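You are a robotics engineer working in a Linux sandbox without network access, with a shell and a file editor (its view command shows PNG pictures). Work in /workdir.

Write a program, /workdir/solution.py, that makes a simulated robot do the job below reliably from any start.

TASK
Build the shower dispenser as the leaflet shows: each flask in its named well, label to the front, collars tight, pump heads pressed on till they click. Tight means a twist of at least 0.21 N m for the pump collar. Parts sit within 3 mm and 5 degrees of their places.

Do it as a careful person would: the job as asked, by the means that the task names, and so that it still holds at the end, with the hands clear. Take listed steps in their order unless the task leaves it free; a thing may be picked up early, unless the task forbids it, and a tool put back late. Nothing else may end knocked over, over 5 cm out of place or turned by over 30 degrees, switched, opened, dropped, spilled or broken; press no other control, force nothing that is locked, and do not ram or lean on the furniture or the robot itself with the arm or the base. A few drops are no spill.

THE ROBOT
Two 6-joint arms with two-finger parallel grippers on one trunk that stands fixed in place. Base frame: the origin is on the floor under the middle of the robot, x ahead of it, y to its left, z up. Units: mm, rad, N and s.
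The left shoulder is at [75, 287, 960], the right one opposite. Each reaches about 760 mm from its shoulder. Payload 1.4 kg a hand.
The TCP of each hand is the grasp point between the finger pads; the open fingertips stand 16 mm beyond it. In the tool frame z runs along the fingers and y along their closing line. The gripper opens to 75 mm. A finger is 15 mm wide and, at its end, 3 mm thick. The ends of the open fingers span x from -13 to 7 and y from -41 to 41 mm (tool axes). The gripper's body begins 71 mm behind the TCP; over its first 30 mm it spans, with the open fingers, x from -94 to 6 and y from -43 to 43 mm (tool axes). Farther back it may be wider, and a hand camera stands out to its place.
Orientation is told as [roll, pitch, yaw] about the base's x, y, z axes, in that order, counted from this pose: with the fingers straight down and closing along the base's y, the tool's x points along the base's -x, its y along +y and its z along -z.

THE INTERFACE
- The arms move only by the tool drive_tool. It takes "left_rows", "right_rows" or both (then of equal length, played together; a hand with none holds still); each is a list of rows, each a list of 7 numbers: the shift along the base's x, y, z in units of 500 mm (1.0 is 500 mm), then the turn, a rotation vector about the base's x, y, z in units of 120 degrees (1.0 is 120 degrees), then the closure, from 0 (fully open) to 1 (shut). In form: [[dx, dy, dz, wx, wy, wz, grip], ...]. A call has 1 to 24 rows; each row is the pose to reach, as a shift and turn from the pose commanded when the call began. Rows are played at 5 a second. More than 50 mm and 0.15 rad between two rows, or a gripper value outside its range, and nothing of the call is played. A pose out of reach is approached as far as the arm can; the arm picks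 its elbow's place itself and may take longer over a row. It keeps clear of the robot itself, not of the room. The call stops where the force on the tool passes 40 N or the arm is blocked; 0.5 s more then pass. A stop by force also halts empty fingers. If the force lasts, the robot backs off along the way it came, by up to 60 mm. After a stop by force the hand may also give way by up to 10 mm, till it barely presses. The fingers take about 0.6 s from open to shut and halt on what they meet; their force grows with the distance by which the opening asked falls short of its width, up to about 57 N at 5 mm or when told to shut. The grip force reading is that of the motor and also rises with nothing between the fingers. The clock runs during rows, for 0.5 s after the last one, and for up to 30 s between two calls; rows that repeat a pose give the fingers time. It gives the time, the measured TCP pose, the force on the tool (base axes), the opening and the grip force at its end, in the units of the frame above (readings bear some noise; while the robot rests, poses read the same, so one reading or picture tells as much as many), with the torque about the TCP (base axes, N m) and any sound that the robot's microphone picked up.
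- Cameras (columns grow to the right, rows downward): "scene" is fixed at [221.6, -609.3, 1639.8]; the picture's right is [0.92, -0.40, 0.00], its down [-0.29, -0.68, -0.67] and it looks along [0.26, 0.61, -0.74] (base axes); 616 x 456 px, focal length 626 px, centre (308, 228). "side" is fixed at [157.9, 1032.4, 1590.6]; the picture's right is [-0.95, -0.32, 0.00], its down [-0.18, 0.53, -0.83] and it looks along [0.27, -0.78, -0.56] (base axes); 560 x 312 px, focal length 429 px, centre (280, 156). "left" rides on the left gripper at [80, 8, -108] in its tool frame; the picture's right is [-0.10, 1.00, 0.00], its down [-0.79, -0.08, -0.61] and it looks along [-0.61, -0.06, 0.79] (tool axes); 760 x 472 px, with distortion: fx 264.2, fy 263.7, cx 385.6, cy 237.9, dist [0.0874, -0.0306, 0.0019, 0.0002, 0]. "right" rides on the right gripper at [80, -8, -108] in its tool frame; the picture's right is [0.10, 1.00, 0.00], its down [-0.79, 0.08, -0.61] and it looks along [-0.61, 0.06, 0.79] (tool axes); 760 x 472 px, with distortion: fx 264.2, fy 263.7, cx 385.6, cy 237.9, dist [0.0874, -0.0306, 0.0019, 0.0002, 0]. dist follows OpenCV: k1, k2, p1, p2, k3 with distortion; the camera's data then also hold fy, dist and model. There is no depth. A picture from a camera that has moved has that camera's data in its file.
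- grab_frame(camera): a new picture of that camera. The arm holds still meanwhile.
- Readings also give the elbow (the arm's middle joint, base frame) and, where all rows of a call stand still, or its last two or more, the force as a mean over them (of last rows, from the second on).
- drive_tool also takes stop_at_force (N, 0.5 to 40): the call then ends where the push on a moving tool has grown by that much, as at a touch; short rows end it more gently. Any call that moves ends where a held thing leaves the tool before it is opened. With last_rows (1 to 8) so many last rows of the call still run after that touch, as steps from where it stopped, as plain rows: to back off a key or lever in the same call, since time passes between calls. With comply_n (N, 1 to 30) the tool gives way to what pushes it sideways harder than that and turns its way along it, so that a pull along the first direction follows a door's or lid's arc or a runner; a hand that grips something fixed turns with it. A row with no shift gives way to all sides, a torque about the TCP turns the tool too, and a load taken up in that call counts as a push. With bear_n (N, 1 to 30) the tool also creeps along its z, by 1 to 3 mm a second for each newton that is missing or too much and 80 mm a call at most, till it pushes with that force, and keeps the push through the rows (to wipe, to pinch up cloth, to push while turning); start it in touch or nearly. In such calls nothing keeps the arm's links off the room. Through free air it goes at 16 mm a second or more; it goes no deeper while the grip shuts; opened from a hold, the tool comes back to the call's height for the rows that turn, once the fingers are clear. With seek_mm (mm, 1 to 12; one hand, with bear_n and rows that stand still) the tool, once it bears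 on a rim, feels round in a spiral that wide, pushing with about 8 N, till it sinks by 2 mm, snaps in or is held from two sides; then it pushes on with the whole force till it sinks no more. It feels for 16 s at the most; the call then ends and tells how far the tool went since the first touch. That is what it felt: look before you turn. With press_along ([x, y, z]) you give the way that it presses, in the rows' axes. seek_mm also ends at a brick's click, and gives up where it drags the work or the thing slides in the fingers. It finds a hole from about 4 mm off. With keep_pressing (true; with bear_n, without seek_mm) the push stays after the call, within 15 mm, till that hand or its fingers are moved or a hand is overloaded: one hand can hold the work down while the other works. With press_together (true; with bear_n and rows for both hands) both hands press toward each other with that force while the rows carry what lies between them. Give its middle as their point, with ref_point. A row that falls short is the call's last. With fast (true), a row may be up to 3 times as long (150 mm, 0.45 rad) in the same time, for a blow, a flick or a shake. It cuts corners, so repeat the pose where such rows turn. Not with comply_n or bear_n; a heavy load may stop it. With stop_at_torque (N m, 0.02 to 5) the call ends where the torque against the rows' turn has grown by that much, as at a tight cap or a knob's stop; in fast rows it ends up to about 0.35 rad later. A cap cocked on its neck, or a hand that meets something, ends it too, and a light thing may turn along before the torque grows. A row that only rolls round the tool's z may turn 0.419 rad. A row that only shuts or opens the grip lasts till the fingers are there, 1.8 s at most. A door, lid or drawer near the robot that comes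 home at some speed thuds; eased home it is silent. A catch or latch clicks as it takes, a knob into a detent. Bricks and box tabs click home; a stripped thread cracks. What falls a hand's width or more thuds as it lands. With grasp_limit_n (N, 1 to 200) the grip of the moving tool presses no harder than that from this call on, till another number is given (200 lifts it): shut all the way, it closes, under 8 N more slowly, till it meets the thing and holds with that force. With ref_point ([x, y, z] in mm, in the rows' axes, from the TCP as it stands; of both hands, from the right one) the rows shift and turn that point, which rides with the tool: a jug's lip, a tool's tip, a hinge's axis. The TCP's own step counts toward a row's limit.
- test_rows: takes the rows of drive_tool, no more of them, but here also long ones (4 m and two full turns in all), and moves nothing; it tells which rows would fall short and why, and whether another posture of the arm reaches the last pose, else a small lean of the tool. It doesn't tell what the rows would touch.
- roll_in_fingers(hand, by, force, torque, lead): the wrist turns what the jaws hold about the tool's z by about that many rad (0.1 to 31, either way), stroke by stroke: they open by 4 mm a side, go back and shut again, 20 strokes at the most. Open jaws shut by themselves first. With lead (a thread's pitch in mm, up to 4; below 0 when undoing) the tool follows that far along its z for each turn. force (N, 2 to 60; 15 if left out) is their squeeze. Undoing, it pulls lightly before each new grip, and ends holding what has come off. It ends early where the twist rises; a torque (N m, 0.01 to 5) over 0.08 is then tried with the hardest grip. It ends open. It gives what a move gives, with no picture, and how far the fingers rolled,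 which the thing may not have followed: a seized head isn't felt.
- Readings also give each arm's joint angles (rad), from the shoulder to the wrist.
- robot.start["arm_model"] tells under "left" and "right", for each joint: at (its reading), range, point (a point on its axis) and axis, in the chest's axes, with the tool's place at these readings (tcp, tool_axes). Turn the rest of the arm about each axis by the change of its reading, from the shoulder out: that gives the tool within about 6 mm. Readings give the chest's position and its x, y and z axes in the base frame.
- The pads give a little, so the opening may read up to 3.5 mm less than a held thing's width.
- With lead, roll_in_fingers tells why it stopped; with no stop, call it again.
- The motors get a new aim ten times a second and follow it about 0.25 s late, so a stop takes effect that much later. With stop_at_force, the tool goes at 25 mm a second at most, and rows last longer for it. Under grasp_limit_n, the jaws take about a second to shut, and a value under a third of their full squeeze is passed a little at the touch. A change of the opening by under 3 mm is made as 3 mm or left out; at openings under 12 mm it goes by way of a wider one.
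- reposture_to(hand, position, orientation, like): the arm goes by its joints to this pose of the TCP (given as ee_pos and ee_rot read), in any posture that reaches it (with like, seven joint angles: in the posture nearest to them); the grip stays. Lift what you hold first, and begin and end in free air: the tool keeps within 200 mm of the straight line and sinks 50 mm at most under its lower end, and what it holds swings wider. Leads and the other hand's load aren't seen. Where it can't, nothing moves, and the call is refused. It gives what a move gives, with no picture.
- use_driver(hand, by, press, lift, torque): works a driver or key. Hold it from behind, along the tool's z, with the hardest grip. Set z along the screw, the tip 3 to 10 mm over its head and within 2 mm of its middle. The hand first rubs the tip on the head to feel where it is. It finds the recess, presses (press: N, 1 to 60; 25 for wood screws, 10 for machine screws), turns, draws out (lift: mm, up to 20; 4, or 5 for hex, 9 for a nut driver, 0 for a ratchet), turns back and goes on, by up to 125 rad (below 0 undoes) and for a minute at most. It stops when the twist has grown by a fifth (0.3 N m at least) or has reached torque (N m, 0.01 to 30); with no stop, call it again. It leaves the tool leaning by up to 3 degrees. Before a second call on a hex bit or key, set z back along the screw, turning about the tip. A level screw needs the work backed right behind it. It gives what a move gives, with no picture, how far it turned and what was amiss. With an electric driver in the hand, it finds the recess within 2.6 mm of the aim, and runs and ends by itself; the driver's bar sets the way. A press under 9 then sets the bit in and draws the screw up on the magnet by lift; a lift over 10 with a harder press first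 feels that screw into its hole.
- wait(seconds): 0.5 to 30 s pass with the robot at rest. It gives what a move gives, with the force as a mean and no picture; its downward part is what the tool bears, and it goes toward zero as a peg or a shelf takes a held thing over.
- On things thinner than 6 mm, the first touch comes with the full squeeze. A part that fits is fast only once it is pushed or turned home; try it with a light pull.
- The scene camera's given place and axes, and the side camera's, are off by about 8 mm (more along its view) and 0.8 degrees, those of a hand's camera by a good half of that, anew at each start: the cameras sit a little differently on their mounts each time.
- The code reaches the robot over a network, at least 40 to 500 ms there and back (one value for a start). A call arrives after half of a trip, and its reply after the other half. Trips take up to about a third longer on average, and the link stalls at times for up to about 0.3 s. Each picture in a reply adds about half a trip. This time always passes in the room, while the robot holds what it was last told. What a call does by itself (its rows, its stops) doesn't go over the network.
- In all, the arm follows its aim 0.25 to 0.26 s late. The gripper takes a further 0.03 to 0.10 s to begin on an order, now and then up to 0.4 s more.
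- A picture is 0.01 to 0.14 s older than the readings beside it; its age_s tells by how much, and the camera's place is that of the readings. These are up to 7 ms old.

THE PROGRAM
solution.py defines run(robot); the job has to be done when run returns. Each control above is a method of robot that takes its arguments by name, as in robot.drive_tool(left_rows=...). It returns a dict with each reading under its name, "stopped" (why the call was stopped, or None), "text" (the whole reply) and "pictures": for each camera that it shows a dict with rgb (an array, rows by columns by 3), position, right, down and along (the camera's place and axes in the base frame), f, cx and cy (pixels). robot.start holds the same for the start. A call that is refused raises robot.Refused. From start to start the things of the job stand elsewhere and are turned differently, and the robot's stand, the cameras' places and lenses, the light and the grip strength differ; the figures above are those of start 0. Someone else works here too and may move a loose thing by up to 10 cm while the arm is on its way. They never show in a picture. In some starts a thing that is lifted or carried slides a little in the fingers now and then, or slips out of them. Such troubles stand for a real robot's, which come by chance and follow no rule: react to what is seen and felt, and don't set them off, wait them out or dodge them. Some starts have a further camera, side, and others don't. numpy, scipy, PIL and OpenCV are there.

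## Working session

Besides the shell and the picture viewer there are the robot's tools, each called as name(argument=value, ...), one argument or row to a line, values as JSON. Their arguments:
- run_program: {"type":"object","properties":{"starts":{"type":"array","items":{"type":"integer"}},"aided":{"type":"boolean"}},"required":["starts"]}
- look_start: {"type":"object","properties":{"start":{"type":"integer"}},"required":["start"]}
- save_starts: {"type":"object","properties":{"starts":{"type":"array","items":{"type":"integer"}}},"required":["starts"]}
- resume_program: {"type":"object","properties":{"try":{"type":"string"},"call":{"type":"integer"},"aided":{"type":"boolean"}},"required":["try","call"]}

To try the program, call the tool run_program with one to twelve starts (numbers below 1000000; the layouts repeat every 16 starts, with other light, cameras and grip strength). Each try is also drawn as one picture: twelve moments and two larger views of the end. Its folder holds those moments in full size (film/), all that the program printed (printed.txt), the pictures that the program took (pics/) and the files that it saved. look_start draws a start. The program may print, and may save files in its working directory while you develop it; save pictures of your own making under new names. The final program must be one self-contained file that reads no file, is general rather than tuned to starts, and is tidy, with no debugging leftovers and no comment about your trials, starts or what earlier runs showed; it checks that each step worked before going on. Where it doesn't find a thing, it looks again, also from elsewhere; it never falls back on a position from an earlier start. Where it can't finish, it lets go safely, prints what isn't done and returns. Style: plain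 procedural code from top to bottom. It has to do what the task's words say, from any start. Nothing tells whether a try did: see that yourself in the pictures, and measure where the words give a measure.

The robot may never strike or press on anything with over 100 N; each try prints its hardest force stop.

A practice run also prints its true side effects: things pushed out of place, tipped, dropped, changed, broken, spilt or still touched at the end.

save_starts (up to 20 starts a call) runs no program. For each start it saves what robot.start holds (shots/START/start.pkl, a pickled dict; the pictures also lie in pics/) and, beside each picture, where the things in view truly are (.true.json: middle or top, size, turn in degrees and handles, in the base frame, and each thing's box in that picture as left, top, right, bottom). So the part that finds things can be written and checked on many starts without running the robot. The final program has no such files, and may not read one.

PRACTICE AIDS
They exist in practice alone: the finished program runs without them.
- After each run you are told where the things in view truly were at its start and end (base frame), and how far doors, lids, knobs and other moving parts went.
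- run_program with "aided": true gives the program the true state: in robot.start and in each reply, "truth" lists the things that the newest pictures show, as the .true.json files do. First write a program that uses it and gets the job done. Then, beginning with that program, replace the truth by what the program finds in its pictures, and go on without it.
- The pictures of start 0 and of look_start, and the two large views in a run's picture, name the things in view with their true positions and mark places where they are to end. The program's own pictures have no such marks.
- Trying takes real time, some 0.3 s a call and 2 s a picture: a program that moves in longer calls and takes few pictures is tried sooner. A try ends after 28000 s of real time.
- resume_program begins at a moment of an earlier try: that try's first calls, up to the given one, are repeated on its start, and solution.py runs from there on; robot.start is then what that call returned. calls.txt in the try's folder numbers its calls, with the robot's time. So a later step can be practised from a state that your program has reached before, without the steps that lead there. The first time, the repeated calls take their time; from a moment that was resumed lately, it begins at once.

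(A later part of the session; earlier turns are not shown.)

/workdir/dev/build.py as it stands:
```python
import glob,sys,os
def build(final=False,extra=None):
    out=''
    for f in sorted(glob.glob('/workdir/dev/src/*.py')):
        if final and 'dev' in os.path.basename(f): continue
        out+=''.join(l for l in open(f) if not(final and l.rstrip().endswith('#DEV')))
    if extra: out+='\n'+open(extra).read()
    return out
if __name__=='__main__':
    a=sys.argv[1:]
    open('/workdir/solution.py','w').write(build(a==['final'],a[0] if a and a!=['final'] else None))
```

```bash
cd /workdir/dev && cat src/50_find.py src/60_handle.py
```

```text
# ---------------------------------------------------------------- finding the parts

SUPPLY = {"left": {"kinds": ("flask",), "middle": (-20, 250, 60)},
          "right": {"kinds": ("stem", "head", "collar"), "middle": (-10, -275, 20)}}
# The ways in which a part can rest on a level: its tilt, and the yaws at which it looks different.
RESTS = {"flask": {0: range(0, 90, 15), 90: range(0, 360, 15)},
         "stem": {84.4: range(0, 360, 12), 105.3: range(0, 360, 12)},
         "collar": {0: [0], 180: [0], 90: range(0, 360, 30)},
         "head": {0: range(0, 360, 30)}}
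# Logarithms of red and of blue over green.
TINTS = {"shampoo": (0.35, -1.3), "conditioner": (0.05, -0.1), "shower gel": (-0.55, -0.3)}
NAME_HEIGHT = 60.5
ROUND = ("stem", "collar")


def of_kind(kind):
    return [part for part in S["parts"] if part["kind"] == kind]


def missing(kind):
    return len(WELL_Y) - len(of_kind(kind))


def loose(kind):
    return [part for part in parts_but(S["held"].values()) if part["kind"] == kind and "well" not in part]


def built(name, kind):
    """The part of that kind that has been set into the named well, or None."""
    return next((part for part in of_kind(kind) if part.get("well") == name), None)


def middle_of(kind, T):
    return apply(T, UP * SHAPES[kind]["height"] / 2)


def ground_at(x, y):
    """The height of the rack, the holder, the board or the table at a place."""
    for part in S["rack"], S["holder"]:
        if (placed(SHAPES[part["kind"]]["pieces"], part["pose"])[0] @ [x, y, 20, 1] < 0).all():
            return HOLDER_TOP
    return 0.0 if (np.abs([x, y]) < BOARD_HALF).all() else TABLE_Z


def at_rest(kind, x, y, yaw, tilt=0.0):
    """The pose of a part that rests with its middle over a place."""
    T = frame(turn([0, 0, yaw]) @ turn([0, tilt, 0]), [0, 0, 0])
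    lowest = min(apply(T, one["points"])[:, 2].min() for one in SHAPES[kind]["pieces"])
    return at(*[x, y] - middle_of(kind, T)[:2], ground_at(x, y) - lowest) @ T


def spread_about(P, sizes):
    """The spread of a part at pose P that shifts along and turns about the axes in which P is given."""
    return np.array([to_six(inv(P) @ from_six(0.01 * motion) @ P) * 100 for motion in np.diag(sizes)])


def resting(part, shift, yaw):
    """The spread of a part that rests on a known level."""
    kind, T = part["kind"], part["pose"]
    if kind in ROUND and abs(T[2, 2]) > 0.9:
        yaw = 0.1
    return spread_about(at(*-middle_of(kind, T)) @ T, [shift, shift, 0.1, 0.1, 0.1, yaw])


def in_fingers(part, slide):
    """The spread of a held part, which may slide and swing between the pads."""
    return np.vstack([spread_about(part["pose"], [slide, 0.05, slide, 0.2, 1.5 * slide, 0.2]),
                      [0, 0, 0, 0, 0, 1.5 if part["kind"] == "head" else 0]])


def survey(hand, point):
    """Views of a place from the fixed cameras and, with a hand's camera, from three sides."""
    point, views = np.array(point, float), [look(camera) for camera in S["mounts"] if camera not in HANDS]
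    for swing in (45, 0, -50):
        watch(hand, point, bearing_to(hand, point) + swing * HANDS[hand], 45, 315)
        views.append(look(hand))
    return [view for view in views if view["located"]]


def face_rows(view, flask, face, heights):
    """The mean colours of level strips on a flask's face, and the pixels per mm there; 0 if it is hidden."""
    T = pose_of(flask) @ at(0, 0, 0, 90 * face)
    points = apply(T, [[(-24.6, y, z) for y in range(-12, 13)] for z in heights])
    pixels = project(view, points)
    facing = unit(view["pose"][:3, 3] - points.mean((0, 1))) @ T[:3, :3] @ FRONT
    if facing < 0.2 or not in_sight(view, points[::3, ::6].reshape(-1, 3), [flask]).all():
        return None, 0.0
    along, upward = unit(pixels[0, -1] - pixels[0, 0]), pixels[-1, 12] - pixels[0, 12]
    return sample(view, pixels).mean(1), abs(along[0] * upward[1] - along[1] * upward[0]) / np.ptp(heights)


def read_label(flask, views):
    """Weighs up which face bears the line with the name, and makes that the flask's front."""
    for view, face in itertools.product(views, range(4)):
        colours, scale = face_rows(view, flask, face, NAME_HEIGHT + np.arange(-7.5, 7.6, 0.5))
        if scale > 0.25:
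            light = np.log(ndimage.gaussian_filter1d(colours.sum(1), 1.5) + 10)
            ink = (np.minimum(light[:-22], light[22:]) - light[11:-11]).max()
            expected = 0.16 * min(scale, 0.8) ** 2
            flask["ink"][face] += min(scale, 1.2) ** 3 * np.clip(ink / expected - 0.5, -0.5, 1.0)
            log("  ink", flask.get("name"), view["camera"], view.get("n"), face, scale, round(float(ink), 3), round(float(expected), 3))  #DEV
    front = flask["ink"].argmax()
    flask["ink"], flask["pose"] = np.roll(flask["ink"], -front), flask["pose"] @ at(0, 0, 0, 90 * front)


def front_known(part):
    return part["kind"] != "flask" or part["ink"][0] > 0.08


def name_by_colour(flask, views):
    """The name, among those not given yet, that suits the colour of a flask's body; None if that is hidden."""
    rows = [face_rows(view, flask, face, np.arange(z, z + 7)) for view in views for face in range(4) for z in (15, 32)]
    colours = [colours for colours, scale in rows if scale]
    if not colours:
        return None
    red, green, blue = np.log(np.vstack(colours) + 5).T
    tint = np.median([red - green, blue - green], axis=1)
    log("  tint", tint)  #DEV
    names = [name for name in TINTS if all(other.get("name") != name for other in of_kind("flask"))]
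    return min(names, key=lambda name: norm((tint - TINTS[name]) * [1, 0.6]))


def refit(part, views, spread, least=0.3):
    """Corrects a part's pose from the views. Tells whether it is there."""
    T, match = fit_part(part["kind"], pose_of(part), views, spread, [part])
    if match >= least:
        set_pose(part, T)
        if part["kind"] == "flask":
            read_label(part, views)
    return match >= least


def has_room(kind, T, least, ignore=()):
    return gap(moved_balls(T, SKIN_BALLS[kind]), obstacles(ignore)) > least


def search(kind, views, centre, tilts):
    """Likely poses, round a place, of parts that aren't known yet; the best come first."""
    line = np.arange(-150, 151, 50)
    poses = [at_rest(kind, x, y, yaw, tilt) for x in centre[0] + line for y in centre[1] + line
             for tilt in tilts for yaw in RESTS[kind][tilt]]
    tried, fits = [], []
    for _, T in scan(kind, views, poses, 27, 3, 4):
        fresh = all(apart(T, other)[0] > 10 or T[:3, 2] @ other[:3, 2] < 0.5 for other in tried)
        if len(tried) < 14 and fresh and has_room(kind, T, -5):
            tried.append(T)
            guess = {"kind": kind, "pose": at_rest(kind, *middle_of(kind, T)[:2], yaw_of(T), tilt_of(T))}
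            DEV["quiet"] = True  #DEV
            fits.append(fit_part(kind, guess["pose"], views, resting(guess, 4, 15)))
            DEV["quiet"] = False  #DEV
    fits.sort(key=lambda result: -result[1])
    log("search", kind, [(*middle_of(kind, T).round().tolist(), round(float(yaw_of(T))), round(float(tilt_of(T))), round(float(m), 2)) for T, m in fits[:6]])  #DEV
    return [T for T, match in fits if match > 0.25]


def find_spout(head, views):
    """Tries every way in which a head's spout may point, and keeps the one that fits best."""
    DEV["quiet"] = True  #DEV
    fits = [fit_part("head", head["pose"] @ at(0, 0, 0, yaw), views, resting(head, 0.7, 10))
            for yaw in range(0, 360, 30)]
    DEV["quiet"] = False  #DEV
    log("spout", [(round(float(yaw_of(T))), round(float(m), 2)) for T, m in sorted(fits, key=lambda result: -result[1])[:5]])  #DEV
    head["pose"] = max(fits, key=lambda result: result[1])[0]


def add_parts(kind, views, centre, tilts):
    """Takes note of the parts of a kind that the views show round a place and that aren't known yet."""
    for T in search(kind, views, centre, tilts) if missing(kind) else []:
        part = {"kind": kind, "pose": T, "ink": np.zeros(4)}
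        if not missing(kind) or not has_room(kind, T, -3):
            continue
        if kind == "head":
            find_spout(part, views)
        if kind == "flask":
            part["name"] = name_by_colour(part, views)
        if part.get("name", kind) and refit(part, views, resting(part, 1, 2), 0.37):
            S["parts"].append(part)


def forget(part):
    S["last seen"][part["kind"]] = middle_of(part["kind"], pose_of(part))[:2]
    S["parts"] = parts_but([part])


def search_rack(views):
    refit(S["rack"], views, [2, 0.1, 0.1, 0.1, 0.1, 0.1])
    for x in RACK_HOLES:
        stem = {"kind": "stem", "pose": S["rack"]["pose"] @ at(x, 0, RACK_FLOOR)}
        if missing("stem") and has_room("stem", stem["pose"], 0, [S["rack"]]):
            if refit(stem, views, resting(stem, 1, 0)):
                S["parts"].append(stem)


def take_stock(hand):
    """Finds the parts that stand ready on a hand's side, and forgets those that are no longer there."""
    kinds, middle = SUPPLY[hand]["kinds"], SUPPLY[hand]["middle"]
    views = survey(hand, middle)
    for part in [part for kind in kinds for part in loose(kind)]:
        if norm(part["pose"][:3, 3] - middle) < 160 and not refit(part, views, resting(part, 1.5, 2), 0.33):
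            forget(part)
    for kind in kinds:
        if kind == "stem":
            search_rack(views)
        else:
            add_parts(kind, views, middle, [0] if hand in S["unseen sides"] else RESTS[kind])
    S["unseen sides"] = [side for side in S["unseen sides"] if side != hand]
    log("STOCK", [(p.get("name", p["kind"]), *p["pose"][:2, 3].round().tolist(), round(yaw_of(p["pose"])), *(p["ink"].round(2).tolist() if p["kind"] == "flask" else [])) for kind in kinds for p in loose(kind)])  #DEV


def find_again(kind):
    """Searches for a part that has gone missing: round the place where it was last seen, then all along the board."""
    count, last = missing(kind), S["last seen"].get(kind, np.zeros(2))
    places = [last] + [np.array([-40, y]) for y in (-380, -130, 130, 380)]
    for place in sorted(places, key=lambda place: norm(place - last)):
        point = np.r_[place, 20.0]
        hand = min(HANDS, key=lambda hand: norm(point - foot_of(hand)))
        add_parts(kind, survey(hand, point), point, RESTS[kind])
        if missing(kind) < count:
            return
    raise Trouble(f"a {kind} is nowhere to be seen")


# ---------------------------------------------------------------- picking up and setting in

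# pads: the height at which the pads grip the part's axis, and how far beyond the TCP that lies;
# approach: the last, straight way along the fingers; seat: the height at which the part comes to
# rest when it is set in; hover: how far above that it arrives; stages: the heights above the seat
# at which it is looked at, then lined up, then checked on its way down.
HANDLING = {
    "flask": {"hand": "left", "pads": (78, -2), "approach": 70, "squeeze": 35, "headings": range(0, 360, 90),
              "seat": WELL_FLOOR, "hover": 46, "stages": (41, 37, 22, 0)},
    "stem": {"hand": "right", "pads": (111.5, 9), "approach": 50, "squeeze": 25, "headings": range(0, 360, 15),
             "seat": WELL_FLOOR + FLASK_TOP - STEM_FLANGE, "hover": 107, "stages": (103, 100, 80, 30, 12, 0)},
    "collar": {"hand": "right", "pads": (14.5, 8), "approach": 50, "squeeze": 30, "headings": range(0, 360, 15),
               "seat": THREAD_START, "hover": 51, "stages": (28, 24, 15, 4)},
    "head": {"hand": "right", "pads": (22, 5), "approach": 50, "squeeze": 200,
             "headings": [side + aside for side in (0, 180) for aside in (0, -15, 15, -30, 30)],
             "seat": 154.0, "hover": 19, "stages": (14, 10, 0)},
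}
LIFT = 50.0
FREE_SPOTS = {"left": [(-60, 250), (-60, 195), (-60, 305), (10, 200), (10, 300)],
              "right": [(-85, -258), (-55, -265), (0, -260), (55, -260), (-50, -460)]}
# Where to try next, along and across the hand's heading, if a part does not go in.
NUDGES = [(0, 0), (-1.2, 0), (1.2, 0), (-0.5, 1.3), (-0.5, -1.3), (-2.5, 0), (0, 2.5), (0, -2.5)]


def seat_of(name, kind):
    """The pose in which a part comes to rest in the named well; on a flask it shares half of the flask's turn."""
    flask = built(name, "flask")
    return at(WELL_X, WELL_Y[name], HANDLING[kind]["seat"], yaw_of(flask["pose"]) / 2 if flask else 0)


def grip_pose(kind, heading, lean):
    """The tool's pose in the frame of the part that it grips."""
    height, beyond = HANDLING[kind]["pads"]
    return hand_pose((0, 0, height), heading, lean) @ at(0, 0, -beyond)


def grips_for(kind, leans, grip=grip_pose):
    """Rows of grips. A part that is taken by one grip of a row can be left by any other of that row."""
    rows = [[grip(kind, heading, lean) for heading in HANDLING[kind]["headings"]] for lean in leans]
    return rows if kind in ROUND else [[one] for row in rows for one in row]


def pinch_pose(kind, heading, lean):
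    """A grip of the fingertips on a part's middle, which leaves room to turn it over."""
    return hand_pose(UP * SHAPES[kind]["height"] / 2, heading, lean) @ at(-2.5, 0, -10.5)


GRIPS = {kind: grips_for(kind, range(20, 71, 5)) for kind in HANDLING}
TURNING_GRIPS = {"flask": grips_for("flask", range(80, 141, 15)), "stem": grips_for("stem", range(80, 281, 20)),
                 "collar": grips_for("collar", [way + lean for way in range(0, 360, 90) for lean in (25, 50, 55)],
                                     pinch_pose),
                 "head": []}


def ease(hand, kind, T, lift, spare, solids):
    """How comfortably the hand, open by spare mm more than the part, comes to T and lifts from there."""
    if T[2, 2] > -0.3 or abs(T[2, 1]) > 0.3:
        return -np.inf
    approach = HANDLING[kind]["approach"]
    poses = [raised(T, lift), T, T @ at(0, 0, -approach), T @ at(0, 0, -approach / 2)]
    room = 99.0
    for pose in poses[:3]:
        room = min(room, posture(hand, pose_to_read(hand, pose, 1))[2])
        if room < 5:
            return -np.inf
    balls = hand_balls(hand, SHAPES[kind]["width"] + spare)
    clear = min(clearance(balls, pose, solids) for pose in poses)
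    strain = abs(askew(hand, T)) / 30 + (180 - tilt_of(T)) / 20 + 20 * abs(T[2, 1])
    return min(room, 40) / 4 + min(clear, 12) - strain if clear > 2.5 else -np.inf


def best_grips(hand, part, T, grips, lift=LIFT, spare=18):
    """For each row of grips on a part at pose T: the greatest ease, and the tool's pose that has it."""
    solids = obstacles([part])
    table = np.array([[ease(hand, part["kind"], T @ grip, lift, spare, solids) for grip in row] for row in grips])
    return table.max(1), [T @ row[k] for row, k in zip(grips, table.argmax(1))]


def seat_grips(hand, part, seat):
    return best_grips(hand, part, seat, GRIPS[part["kind"]], HANDLING[part["kind"]]["hover"], 12)


def free_spots(hand, part):
    """The poses in which a hand could put a part down."""
    kind = part["kind"]
    spots = [at_rest(kind, x, y, yaw, tilt) for x, y in FREE_SPOTS[hand] for tilt, yaws in RESTS[kind].items()
             for yaw in (range(0, 360, 30) if len(yaws) > 1 else yaws)]
    if kind == "flask":
        spots += [T @ at(0, 0, 0, roll) for T in spots if tilt_of(T) > 45 for roll in (90, 180, 270)]
    return [T for T in spots if has_room(kind, T, 12, [part])]


def plan_turn(hand, part, seat):
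    """The first of the fewest moves after which a part can be gripped for its seat: (spot, take, leave) or None."""
    grips, spots = GRIPS[part["kind"]] + TURNING_GRIPS[part["kind"]], free_spots(hand, part)
    taking, takes = best_grips(hand, part, part["pose"], grips)
    if not spots or taking.max() == -np.inf:
        return None
    eases, tools = zip(*[best_grips(hand, part, spot, grips) for spot in spots])
    holding = np.r_[seat_grips(hand, part, seat)[0], np.full(len(TURNING_GRIPS[part["kind"]]), -np.inf)]
    for _ in range(4):
        leaving = np.array(eases) + (eases + holding).max(1, keepdims=True)
        spot, row = np.unravel_index((taking + leaving).argmax(), leaving.shape)
        if taking[row] + leaving[spot, row] > -np.inf:
            log("TURN", hand, part["kind"], _ + 1, yaw_of(part["pose"]), tilt_of(part["pose"]), "to", spots[spot][:3, 3], yaw_of(spots[spot]), tilt_of(spots[spot]))  #DEV
            return spots[spot], takes[row], tools[spot][row]
        holding = leaving.max(0)
    return None


def draw_back(hand, kind):
    hang_free(hand)
    bear(hand, [tool_pose(hand) @ at(0, 0, -HANDLING[kind]["approach"])], step=12)


def take_hold(hand, part, tool):
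    """Brings the tool to that pose at a part, following the part by sight, and grips it."""
    kind = part["kind"]
    grip, width = inv(part["pose"]) @ tool, SHAPES[kind]["width"]
    back = at(0, 0, -HANDLING[kind]["approach"])
    shift, least = (0.5, 0.2) if kind == "stem" and tilt_of(part["pose"]) < 10 else (2.5, 0.28)

    def still_there():
        seen = refit(part, [look(hand)], resting(part, shift, 3), least)
        return seen and max(apart(part["pose"] @ grip, tool)) < 10

    log("TAKE", part.get("name", kind), hand, round(yaw_of(tool)), round(180 - tilt_of(tool)))  #DEV
    travel(hand, tool @ back)
    set_jaws(hand, width + 18)
    if not still_there():
        if "well" not in part:
            forget(part)
        raise Trouble(f"the {kind} is no longer at its place")
    settle(hand, part["pose"] @ grip @ back, 5)
    settle(hand, part["pose"] @ grip @ at(0, 0, -8), 2.5)
    if still_there():
        settle(hand, part["pose"] @ grip, 1.3)
        set_jaws(hand, 0, HANDLING[kind]["squeeze"])
        if -4 < opening(hand) - width < 2:
            return
        set_jaws(hand, width + 18)
    draw_back(hand, kind)
    raise Trouble(f"the {kind} is not between the fingers")


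def pick_up(hand, part, goal, take, leave):
    """Grips and lifts a part. A round part's frame is spun so that the tool is at leave when the part is at its goal."""
    spin = inv(part["pose"]) @ take @ inv(leave) @ goal
    take_hold(hand, part, take)
    S["held"][hand] = part
    set_pose(part, part["pose"] @ spin)
    bear(hand, [raised(tool_pose(hand), LIFT)])


def check_held(hand, cameras):
    """Finds out how the held part sits in the fingers, which keep its axis midway between them. Gives the views."""
    part, views = S["held"][hand], [look(camera) for camera in cameras]
    axis, foot = part["pose"][:3, 2], part["pose"][:3, 3]
    part["pose"] = about(foot - axis * (axis @ foot), np.degrees(np.cross(axis, axis * [1, 0, 1]))) @ part["pose"]
    part["pose"][1, 3] = 0
    if not refit(part, views, in_fingers(part, 3)) and not refit(part, views, in_fingers(part, 9), 0.25):
        raise Trouble(f"the {part['kind']} can't be made out in the fingers")
    return views


def lower(hand, seat, heights):
    """Lowers the held part onto its seat in stages. Gives the height that is left where it comes to rest."""
    part = S["held"][hand]
    for height in heights:
        drive(hand, [raised(seat, height) @ inv(part["pose"])], 6)
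        log("  stage", height, (turn([0, 0, -yaw_of(tool_pose(hand))]) @ (pose_of(part) - seat)[:3, 3]).round(1))  #DEV
        if pose_of(part)[2, 3] > seat[2, 3] + height + 3.5:
            break
    if heights[-1] <= 0:
        bear(hand, [tool_pose(hand)], -2 * UP)
    return pose_of(part)[2, 3] - seat[2, 3]


def let_go(hand):
    part = S["held"][hand]
    bear(hand, [tool_pose(hand)])
    part["pose"], S["held"][hand] = pose_of(part), None
    set_jaws(hand, SHAPES[part["kind"]]["width"] + 12)
    draw_back(hand, part["kind"])


def stand_down(hand, spot):
    """Stands the held part on the board."""
    part = S["held"][hand]
    travel(hand, raised(spot, LIFT) @ inv(part["pose"]))
    check_held(hand, [hand])
    settle(hand, raised(spot, LIFT - 7) @ inv(part["pose"]), 1.5)
    lower(hand, spot, [8, -1])
    let_go(hand)
    part["pose"] = spot
    if not refit(part, [look(hand)], resting(part, 4, 5), 0.28):
        forget(part)
        raise Trouble(f"the {part['kind']} does not stand where it was put")


def put_away(hand):
    """Puts the held part down in a free place, or a stem into the rack."""
    part = S["held"][hand]
    kind, solids, spots = part["kind"], obstacles(), free_spots(hand, part)
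    if kind == "stem":
        holes = [S["rack"]["pose"] @ at(x, 0, RACK_FLOOR) for x in RACK_HOLES]
        spots += [T for T in holes if has_room(kind, T, 10, [S["rack"]])]
    if kind in ROUND:
        spots = [T @ at(0, 0, 0, spin) for T in spots for spin in range(0, 360, 15)]
    if not spots:
        raise Trouble(f"there is no room to put the {kind} down")
    stand_down(hand, max(spots, key=lambda T: ease(hand, kind, T @ inv(part["pose"]), LIFT, 12, solids) - tilt_of(T)))


def turn_round(hand, part, seat):
    """Puts a part down again so that it comes nearer to a grip for its seat. Tells whether that could be done."""
    plan = plan_turn(hand, part, seat)
    if plan:
        pick_up(hand, part, *plan)
        stand_down(hand, plan[0])
    for swing in (0, -55, 55):
        if plan and not front_known(part):
            watch(hand, middle_of("flask", part["pose"]), swing, 30, 200)
            refit(part, [look(hand)], resting(part, 1.5, 2))
    return bool(plan)


def candidates(name, kind):
    """The loose parts that may go into a well; if one sits askew there already, that one alone."""
    parts = [part for part in loose(kind) if part.get("name", name) == name]
    return [part for part in parts if apart(part["pose"], seat_of(name, kind))[0] < 20] or parts


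def fetch(kind):
    """Picks up a loose part in a grip by which it can be set in, and notes the well that it is bound for."""
    own = HANDLING[kind]["hand"]
    names = [name for name in sorted(WELL_Y, key=lambda name: HANDS[own] * WELL_Y[name]) if not built(name, kind)]
    S["bound for"] = None
    while missing(kind):
        find_again(kind)
    pairs = [(name, candidates(name, kind)) for name in (names if kind == "flask" else names[:1])]
    for _ in range(7):
        for hand, (name, parts) in itertools.product((own, OTHER[own]), pairs):
            seat, options = seat_of(name, kind), []
            for part in filter(front_known, parts):
                taking, takes = best_grips(hand, part, part["pose"], GRIPS[kind])
                leaving, leaves = seat_grips(hand, part, seat)
                options += zip(taking + leaving, [part] * len(takes), takes, leaves)
            score, part, take, leave = max(options, key=lambda option: option[0], default=[-np.inf] * 4)
            log("grip", hand, name, kind, score)  #DEV
            if score > -np.inf:
                S["bound for"] = name
                pick_up(hand, part, seat, take, leave)
                return
        if not any(turn_round(hand, part, seat_of(name, kind))
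                   for hand in (own, OTHER[own]) for name, parts in pairs for part in parts):
            break
    raise Trouble(f"no {kind} can be gripped so that it goes in")


def stand_by(hand, kind, seat, tool):
    """Has the other hand watch a seat from the side, clear of the tool that is to work there."""
    hover = HANDLING[kind]["hover"]
    watch(OTHER[hand], seat[:3, 3] + UP * (hover + (-10 if kind == "collar" else 7)), yaw_of(tool) + 80 * HANDS[hand],
          25, 220, [tool, raised(tool, hover), tool @ at(0, 0, -HANDLING[kind]["approach"])])


def seen_aside(name, views):
    """How far from the middle of a well the neck of its flask, and what is on that, appears in the views."""
    parts = [part for part in S["parts"] if part.get("well") == name]
    poses = [at(WELL_X, WELL_Y[name], part["pose"][2, 3], yaw_of(part["pose"])) for part in parts]

    def neck_marks(T, view):
        marks = np.vstack([moved_marks(P, seen_marks(part["kind"], T @ P, view, [part]))
                           for part, P in zip(parts, poses)])
        return marks[marks[:, 2] > 100]

    ways, shifts = [0.15 * np.eye(3)], [np.zeros(3)]
    for view in views if parts else []:
        x, _, match = fit(neck_marks, np.eye(4), [view], np.diag([1.7, 1.7, 1.7, 0.01, 0.01, 0.01]) ** 2)
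        if match > 0.2:
            ways.append(unit(np.cross(UP, poses[0][:3, 3] - view["pose"][:3, 3])))
            shifts.append(ways[-1] @ x[:3])
        log("  neck", view.get("n"), x[:3].round(1), match)  #DEV
    return np.linalg.lstsq(np.vstack(ways), np.hstack(shifts), rcond=None)[0]


def set_in(hand, name):
    """Carries the held part over its well, lines it up by sight from two sides and lowers it. Gives its seat."""
    part, cameras = S["held"][hand], [hand, OTHER[hand]]
    kind, hover, stages = part["kind"], HANDLING[part["kind"]]["hover"], HANDLING[part["kind"]]["stages"]
    seat = seat_of(name, kind)

    def tool_at(height):
        return raised(seat, height) @ inv(part["pose"])

    stand_by(hand, kind, seat, tool_at(0))
    for _ in range(3):
        travel(hand, tool_at(hover))
        views = check_held(hand, cameras)
        if max(apart(tool_pose(hand), tool_at(hover))) < 7:
            break
    if kind == "head":
        refit(built(name, "flask"), views, [1, 1, 0.3, 0.2, 0.2, 1.5])
    heading = turn([0, 0, yaw_of(tool_at(0))])
    for nudge in NUDGES:
        settle(hand, tool_at(stages[0]), 2)
        seat = at(*seen_aside(name, check_held(hand, cameras)) + heading[:, :2] @ nudge) @ seat_of(name, kind)
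        settle(hand, tool_at(stages[1]), 1.0)
        left = lower(hand, seat, stages[2:])
        if left > stages[-1] + 2.5 or kind == "head":
            check_held(hand, cameras)
            left = pose_of(part)[2, 3] - seat[2, 3]
        log("LEFT", left, seat[:2, 3], [t for t in true_parts(kind) if abs(t[0][1] - seat[1, 3]) < 40])  #DEV
        # A collar may rest on the stem's step; it drops over that as soon as it is free.
        if left < stages[-1] + 3.8:
            return seat
        bear(hand, [raised(tool_pose(hand), 5)])
    drive(hand, [tool_at(hover)], 8)
    raise Trouble(f"the {kind} does not go in")


def sits_at(hand, part, seat):
    """Looks with both hands whether a part that has been let go sits in its place."""
    kind = part["kind"]
    part["pose"] = raised(seat, min(part["pose"][2, 3] - seat[2, 3], 2))
    yaw = 0.1 if kind in ROUND else 2
    if not refit(part, [look("left"), look("right")], [1, 1, 4, 1, 1, yaw]):
        point = middle_of(kind, seat)
        watch(hand, point, bearing_to(hand, point), 25, 180)
        if not refit(part, [look("left"), look("right")], [3, 3, 6, 7, 7, 3 * yaw], 0.24):
            return False
    deviation = inv(seat) @ part["pose"]
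    log("SITS", kind, to_six(deviation), [t for t in true_parts(kind) if abs(t[0][1] - seat[1, 3]) < 40])  #DEV
    return (norm(middle_of(kind, deviation)[:2]) < 5 and deviation[2, 3] < (8 if kind == "collar" else 3.5)
            and tilt_of(deviation) < 6 and (kind in ROUND or abs(yaw_of(deviation)) < 5 and front_known(part)))
```

```bash
cd /workdir/dev && cat src/70_screw.py src/40_move.py
```

```text
# ---------------------------------------------------------------- screwing down and pressing on

TIGHT = 0.3  # N m, with a margin over what is asked
HEAD_HOME = 146.0
MOST_LEAD = 105.0  # the motors take an aim farther from the tool for a blocked arm


def choose_stroke(collar):
    """The hand, its lean and the widest range of headings through which it can turn the collar."""
    solids, here, choices = obstacles([collar]), at(*collar["pose"][:3, 3]), []
    for hand, lean in itertools.product(HANDS, range(15, 61, 5)):
        balls, first = hand_balls(hand, SHAPES["collar"]["width"] + 10), None
        for heading in range(130, -131, -5):
            T = here @ grip_pose("collar", heading, lean)
            if arm_at(hand, T)[1] < 13 or clearance(balls, raised(T, THREAD_END - here[2, 3]), solids) < 4.5:
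                first = None
                continue
            first = heading if first is None else min(first, heading + 120)
            if first - heading >= 40:
                cost = 1080 / (first - heading) + lean / 2.5 + abs(askew(hand, T) + (first - heading) / 2) / 50
                choices.append((cost, hand, lean, first, heading))
    if not choices:
        raise Trouble("no hand can get at the collar")
    log("stroke", min(choices))  #DEV
    return min(choices)[1:]


def screw_down(name):
    """Turns a collar down stroke by stroke, following the thread, till it withstands a firm twist."""
    collar, width = built(name, "collar"), SHAPES["collar"]["width"]
    hand, lean, first, last = choose_stroke(collar)

    def tool_at(heading, sink=0.0):
        return at(WELL_X, WELL_Y[name], collar["pose"][2, 3] - sink) @ grip_pose("collar", heading, lean)

    def arc(start, end):
        return np.linspace(start, end, int(abs(end - start) / 6.7) + 2)[1:]

    def swing_to(end):
        bear(hand, [tool_at(heading) for heading in arc(yaw_of(tool_pose(hand)), end)], step=30)

    def withstands():
        start = yaw_of(tool_pose(hand))
        for heading in np.arange(start - 5, max(start - 26, last - 6), -5):
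            bear(hand, [tool_at(heading)] * 3)
            log("TWIST", felt(hand))  #DEV
            if felt(hand)[5] > TIGHT:
                bear(hand, [tool_pose(hand)])
                return True
        return False

    ahead = np.clip(-askew(hand, tool_at(0)), last, first)
    outside = at(*turn([0, 0, ahead]) @ [-45, 0, 25]) @ tool_at(ahead)
    park(OTHER[hand])
    travel(hand, outside)
    set_jaws(hand, width + 10)
    look(hand)
    settle(hand, tool_at(ahead), 2.5)
    look(hand)
    for _ in range(1800 // (first - last)):
        swing_to(first)
        collar["pose"] = at(WELL_X, WELL_Y[name], collar["pose"][2, 3])
        refit(collar, [look(hand)], [0.5, 0.5, 2, 0.1, 0.1, 0.1])
        log("STROKE", collar["pose"][2, 3], [t for word in ("collar", "flask") for t in true_parts(word) if abs(t[0][1] - WELL_Y[name]) < 40])  #DEV
        settle(hand, tool_at(first), 2)
        set_jaws(hand, 0, 32)
        try:
            bear(hand, [tool_at(heading, (first - heading) / 360 * THREAD_PITCH) for heading in arc(first, last)],
                 -1.5 * UP, 30, stop_at_torque=TIGHT)
        except Trouble:
            if "torque" in (S["reading"]["stopped"] or "") and collar["pose"][2, 3] < THREAD_END + 4.5:
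                collar["fast"] = withstands()
        collar["pose"] = raised(collar["pose"], (yaw_of(tool_pose(hand)) - first) / 360 * THREAD_PITCH)
        set_jaws(hand, width + 10)
        hang_free(hand)
        if collar.get("fast"):
            break
    swing_to(ahead)
    bear(hand, [outside], step=12)
    if not collar.get("fast"):
        raise Trouble(f"the {name} collar does not get tight")


def press_down(hand, goal):
    """Presses the gripped head straight down, harder and harder. Tells whether it clicked."""
    extra, S["heard"] = np.zeros(3), ""
    here = pose_to_read(hand, goal)
    for force in (8, 14, 18, 21, 24, 27, 30, 33):
        if "snap" in S["heard"] or apart(aim_for_force(hand, here, extra - force * UP), here)[0] > MOST_LEAD:
            break
        bear(hand, [goal] * 4, extra - force * UP)
        log("PRESS", force, extra, [t for t in true_parts("head") if abs(t[0][1] - goal[1, 3]) < 40])  #DEV
        extra += np.clip(0.6 * (felt(hand)[:3] - force * UP), -3, 3)
    bear(hand, [goal], -2 * UP, 12)
    return "snap" in S["heard"]


def press_home(name):
    """Presses on a head that has not clicked yet, with the hand that can press the hardest there."""
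    head = built(name, "head")
    solids, choices = obstacles([head]), []
    for hand, heading, lean in itertools.product(HANDS, range(-45, 46, 15), range(15, 61, 5)):
        T = head["pose"] @ grip_pose("head", heading, lean)
        if ease(hand, "head", T, 10, 18, solids) > -np.inf:
            here = pose_to_read(hand, T)
            choices.append((apart(aim_for_force(hand, here, -20 * UP), here)[0], hand, heading, lean))
    if not choices:
        raise Trouble(f"no hand can get at the {name} head")
    _, hand, heading, lean = min(choices)
    seat, grip = seat_of(name, "head"), grip_pose("head", heading, lean)
    stand_by(hand, "head", seat, head["pose"] @ grip)
    take_hold(hand, head, head["pose"] @ grip)
    clicked = press_down(hand, at(*head["pose"][:2, 3], HEAD_HOME, yaw_of(seat)) @ grip)
    set_jaws(hand, SHAPES["head"]["width"] + 12)
    draw_back(hand, "head")
    head["fast"] = sits_at(hand, head, seat) and (clicked or head["pose"][2, 3] < HEAD_HOME + 1.2)
    if not head["fast"]:
        raise Trouble(f"the {name} head does not click home")


# ---------------------------------------------------------------- moving the hands
# To keep clear of things, a hand, its arm and what it holds are covered with balls: rows of
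# (centre, radius).

class Trouble(Exception):
    """A step that did not work out and may be tried again."""


def balls_along(a, b, radius, count):
    return np.column_stack([np.linspace(a, b, count), np.full(count, radius)])


def moved_balls(T, balls):
    return np.column_stack([apply(T, balls[:, :3]), balls[:, 3]])


def finger_balls():
    balls = []
    for z in np.arange(16, -66, -8):
        far, thick = (np.interp(-z, -FINGER_SECTIONS[:, 0], FINGER_SECTIONS[:, k]) for k in (1, 2))
        balls += [balls_along((far, y, z), (FINGER_NEAR_X, y, z), 0, int(3 - far / 9)) for y in (0, thick)]
    return np.vstack(balls)


def skin_balls(kind):
    edges = np.vstack([one["edges"] for one in SHAPES[kind]["pieces"]])
    points = np.linspace(edges[:, 0], edges[:, 1], 12).reshape(-1, 3)
    points = np.vstack([points[np.unique((points / 6).round(), axis=0, return_index=True)[1]],
                        [one["points"].mean(0) for one in SHAPES[kind]["pieces"]]])
    return np.column_stack([points, np.zeros(len(points))])


FINGER_BALLS = finger_balls()
SKIN_BALLS = {kind: skin_balls(kind) for kind in SHAPES}
PALM_BALLS = np.vstack([balls_along((x, -36, -76), (x, 36, -76), 15, 5) for x in (-6, -25, -44, -63, -82)]
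                       + [balls_along((-44, 0, -115), (-44, 0, -215), 40, 4)])


def hand_balls(hand, width):
    """The balls of a hand at that opening, in the tool frame."""
    camera = apply(S["mounts"][hand], (0, 0, -14))
    finger = FINGER_BALLS + [0, width / 2, 0, 0]
    return np.vstack([finger, finger * [1, -1, 1, 1], PALM_BALLS, [[*camera, 19]],
                      balls_along(camera, (-20, 0, -122), 8, 7)])


def arm_at(hand, T):
    """Coarse balls of the whole arm with its tool at T, and the room left to the arm's limits."""
    points, _, room = posture(hand, pose_to_read(hand, T, 1))
    points = apply(inv(board_pose(S["errors"])), points)
    links = [balls_along(points[k], points[k + 1], 48, 6) for k in (1, 2, 3)]
    tool = np.array([(-5, -25, -5, 25), (-5, 25, -5, 25), (-40, -20, -65, 56), (-40, 20, -65, 56),
                     (-44, 0, -150, 50), (85, 0, -118, 25), (35, 0, -118, 20)], float)
    return np.vstack(links + [moved_balls(T, tool)]), room


def between_balls(a, b):
    return (norm(a[:, None, :3] - b[:, :3], axis=2) - a[:, 3:] - b[:, 3]).min()


def boxed(pieces, T):
    corners = [apply(T, one["points"]) for one in pieces]
    return [(planes, points.min(0), points.max(0)) for planes, points in zip(placed(pieces, T), corners)]


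def obstacles(ignore=()):
    """The solids of the parts that stand about, each with its bounding box."""
    return [solid for part in parts_but([*ignore, *S["held"].values()])
            for solid in boxed(SHAPES[part["kind"]]["pieces"], part["pose"])]


def gap(balls, solids, least=25.0):
    """The distance between balls and solids, if it is less than least."""
    lows, highs = balls[:, :3] - balls[:, 3:], balls[:, :3] + balls[:, 3:]
    lowest, highest = lows.min(0), highs.max(0)
    for planes, low, high in solids:
        if (highest > low - least).all() and (lowest < high + least).all():
            near = balls[((highs > low - least) & (lows < high + least)).all(1)]
            least = ((near[:, :3] @ planes[:, :3].T + planes[:, 3]).max(1) - near[:, 3]).min(initial=least)
    return least


GROUND = boxed(GROUND_PIECES, np.eye(4))
WAY_HEIGHTS = (100, 130, 160, 185, 205, 230, 280)


def clearance(balls, T, solids):
    balls = moved_balls(T, balls)
    return gap(balls, solids) if gap(balls, GROUND) > 2.5 else -1.0


def plan_way(hand, goal):
    """Poses on a way to the goal that is in reach and clear of the parts and the other arm, or None."""
    start, balls, solids = tool_pose(hand), hand_balls(hand, opening(hand)), obstacles()
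    other, part = arm_at(OTHER[hand], tool_pose(OTHER[hand]))[0], S["held"][hand]
    if part:
        balls = np.vstack([balls, moved_balls(part["pose"], SKIN_BALLS[part["kind"]])])

    def margins(T):
        arm, room = arm_at(hand, T)
        return np.array([gap(moved_balls(T, balls), solids + GROUND), between_balls(arm, other), room])

    at_start, at_goal = margins(start), margins(goal)
    if (at_goal < [0, 15, 0]).any():
        return None

    def free(T):
        near_ends = np.minimum(at_start + 0.1 * apart(T, start)[0], at_goal + 0.1 * apart(T, goal)[0]) - 4
        return (margins(T) > np.minimum([16, 25, 3], near_ends)).all()

    def detours(T, back):
        shift = back * unit((foot_of(hand) - T[:3, 3]) * [1, 1, 0])
        return [at(*shift[:2], height - T[2, 3]) @ T for height in (T[2, 3], *WAY_HEIGHTS) if height >= T[2, 3]]

    def leg(A, B):
        # A wide turn has to pass through the middle of the wrist's range.
        roll, ends = askew(hand, B) - askew(hand, A), [A, B]
        if abs(roll) > 120:
            ends.insert(1, hand_pose((A[:3, 3] + B[:3, 3]) / 2, yaw_of(A) + roll / 2, 180 - tilt_of(A)))
        poses = [T for pair in zip(ends, ends[1:]) for T in between(*pair, 15, 5)]
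        return ends[1:] if all(free(T) for T in poses[1::3] + poses[::3] + poses[2::3]) else None

    if leg(start, goal):
        return leg(start, goal)
    firsts, lasts = [], []
    for back in (0, 30, 70, 130):
        known = len(firsts), len(lasts)
        firsts += [T for T in detours(start, back) if leg(start, T)]
        lasts += [T for T in detours(goal, back) if leg(T, goal)]
        vias = [(A, B) for i, A in enumerate(firsts) for j, B in enumerate(lasts) if i >= known[0] or j >= known[1]]
        for A, B in sorted(vias, key=lambda via: apart(start, via[0])[0] + apart(*via)[0] + apart(via[1], goal)[0]):
            if leg(A, B):
                return [A, A, *leg(A, B), B, goal]
    return None


def has_lost(hand):
    part = S["held"][hand]
    return bool(part) and S["closure"][hand] == 1 and opening(hand) < 3


def command(hand, aims, **options):
    """Sends the motors through aims in the base frame."""
    for first in range(0, len(aims), 24):
        start, batch = S["aim"][hand], aims[first:first + 24]
        rows = [np.r_[(aim[:3, 3] - start[:3, 3]) / 500, turn_vector(aim[:3, :3] @ start[:3, :3].T) / 120,
                      S["closure"][hand]].tolist() for aim in batch]
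        try:
            S["reading"] = S["robot"].drive_tool(**{hand + "_rows": rows}, **options)
        except S["robot"].Refused as refusal:
            raise Trouble(f"a move was refused ({refusal})") from refusal
        S["aim"][hand] = batch[-1]
        S["heard"] += S["reading"]["text"]
        if S["reading"]["stopped"] or "out of reach" in S["reading"]["text"]:
            S["aim"][hand] = read_pose(hand)
            raise Trouble(f"the {hand} hand stopped short ({S['reading']['stopped'] or 'out of reach'})")
        if any(has_lost(side) for side in HANDS):
            raise Trouble("a part slipped out of the fingers")


def hang_free(hand):
    """In free air the tool rests at the motors' aim, whatever a stop has done to that aim."""
    if apart(S["aim"][hand], read_pose(hand))[0] > 5:
        S["aim"][hand] = read_pose(hand)


def drive(hand, poses, step=35.0):
    """Moves the tool through poses; the motors' aim keeps the lead that it has over the tool."""
    lead, aims = inv(read_pose(hand)) @ S["aim"][hand], [S["aim"][hand]]
    for T in poses:
        aims += between(aims[-1], pose_to_read(hand, T) @ lead, step)
    command(hand, aims[1:])


def bear(hand, poses, force=(0, 0, 0), step=8.0, **options):
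    """Moves the tool through poses while it pushes on what it touches with a force."""
    aims = [S["aim"][hand]]
    for T in poses:
        aims += between(aims[-1], aim_for_force(hand, pose_to_read(hand, T), force), step)
    command(hand, aims[1:], **options)


def settle(hand, goal, within=1.0):
    """Moves straight to the goal and corrects until the tool is that near to it (mm and degrees)."""
    for _ in range(5):
        if max(apart(tool_pose(hand), goal)) < within:
            return
        drive(hand, [goal], 12)
    if max(apart(tool_pose(hand), goal)) > within + 3:
        raise Trouble(f"the {hand} hand does not get to its place")


def travel(hand, goal, may_park=True):
    """Takes the tool through free air to the goal; the other arm makes way if it has to."""
    if max(apart(tool_pose(hand), goal)) < 5:
        return
    poses = plan_way(hand, goal)
    if poses is None and may_park:
        park(OTHER[hand])
        poses = plan_way(hand, goal)
    if poses is None:
        raise Trouble(f"no free way for the {hand} hand")
    drive(hand, poses)
    hang_free(hand)


def park(hand):
    travel(hand, inv(board_pose(S["errors"])) @ hand_pose((320, 340 * HANDS[hand], 990), -20 * HANDS[hand], 30), False)


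def set_jaws(hand, width, force=200):
    S["closure"][hand] = float(np.clip(1 - width / 75, 0, 1))
    command(hand, [S["aim"][hand]], grasp_limit_n=force)


def felt(hand):
    """Force and torque on the tool, in the board's axes."""
    R = board_pose(S["errors"])[:3, :3]
    return np.r_[S["reading"][hand + "_wrist_force"] @ R, S["reading"][hand + "_ft_torque"] @ R]


def watch(hand, point, bearing, elevation, distance, other_poses=()):
    """Aims a hand's camera at a point from about that side, clear of the other hand's coming poses."""
    balls, solids, other = hand_balls(hand, 75), obstacles(), OTHER[hand]
    other_arm = np.vstack([arm_at(other, T)[0] for T in [tool_pose(other), *other_poses]])
    options = itertools.product(range(-90, 91, 15), (-10, 0, 12, 24), (0, 40, 80, 140), (-36, -18, 0, 18, 36))
    for swing, rise, farther, aside in sorted(options, key=lambda option: norm(np.divide(option, (20, 15, 45, 30)))):
        way = turn([0, 0, bearing + swing]) @ turn([0, elevation + rise, 0])[:, 0]
        eye = point - (distance + farther) * way
        T = hand_pose(eye, bearing + swing + aside, 70 - elevation - rise) @ at(*-S["mounts"][hand][:3, 3])
        arm, room = arm_at(hand, T)
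        if room < 12 or between_balls(arm, other_arm) < 40 or gap(moved_balls(T, balls), solids + GROUND) < 24:
            continue
        if crossed(np.array([point - 45 * way]), eye, [solid[0] for solid in solids])[0]:
            continue
        log("watch", hand, point, bearing + swing, elevation + rise, distance + farther, aside)  #DEV
        travel(hand, T)
        if opening(hand) < 70:
            set_jaws(hand, 75)
        return
    park(hand)
```

```bash
cd /workdir/dev && python build.py && python -c "import ast;ast.parse(open('/workdir/solution.py').read())" && wc /workdir/solution.py; cp -r src src_old4
```

```text
 1809 10891 84430 /workdir/solution.py
```

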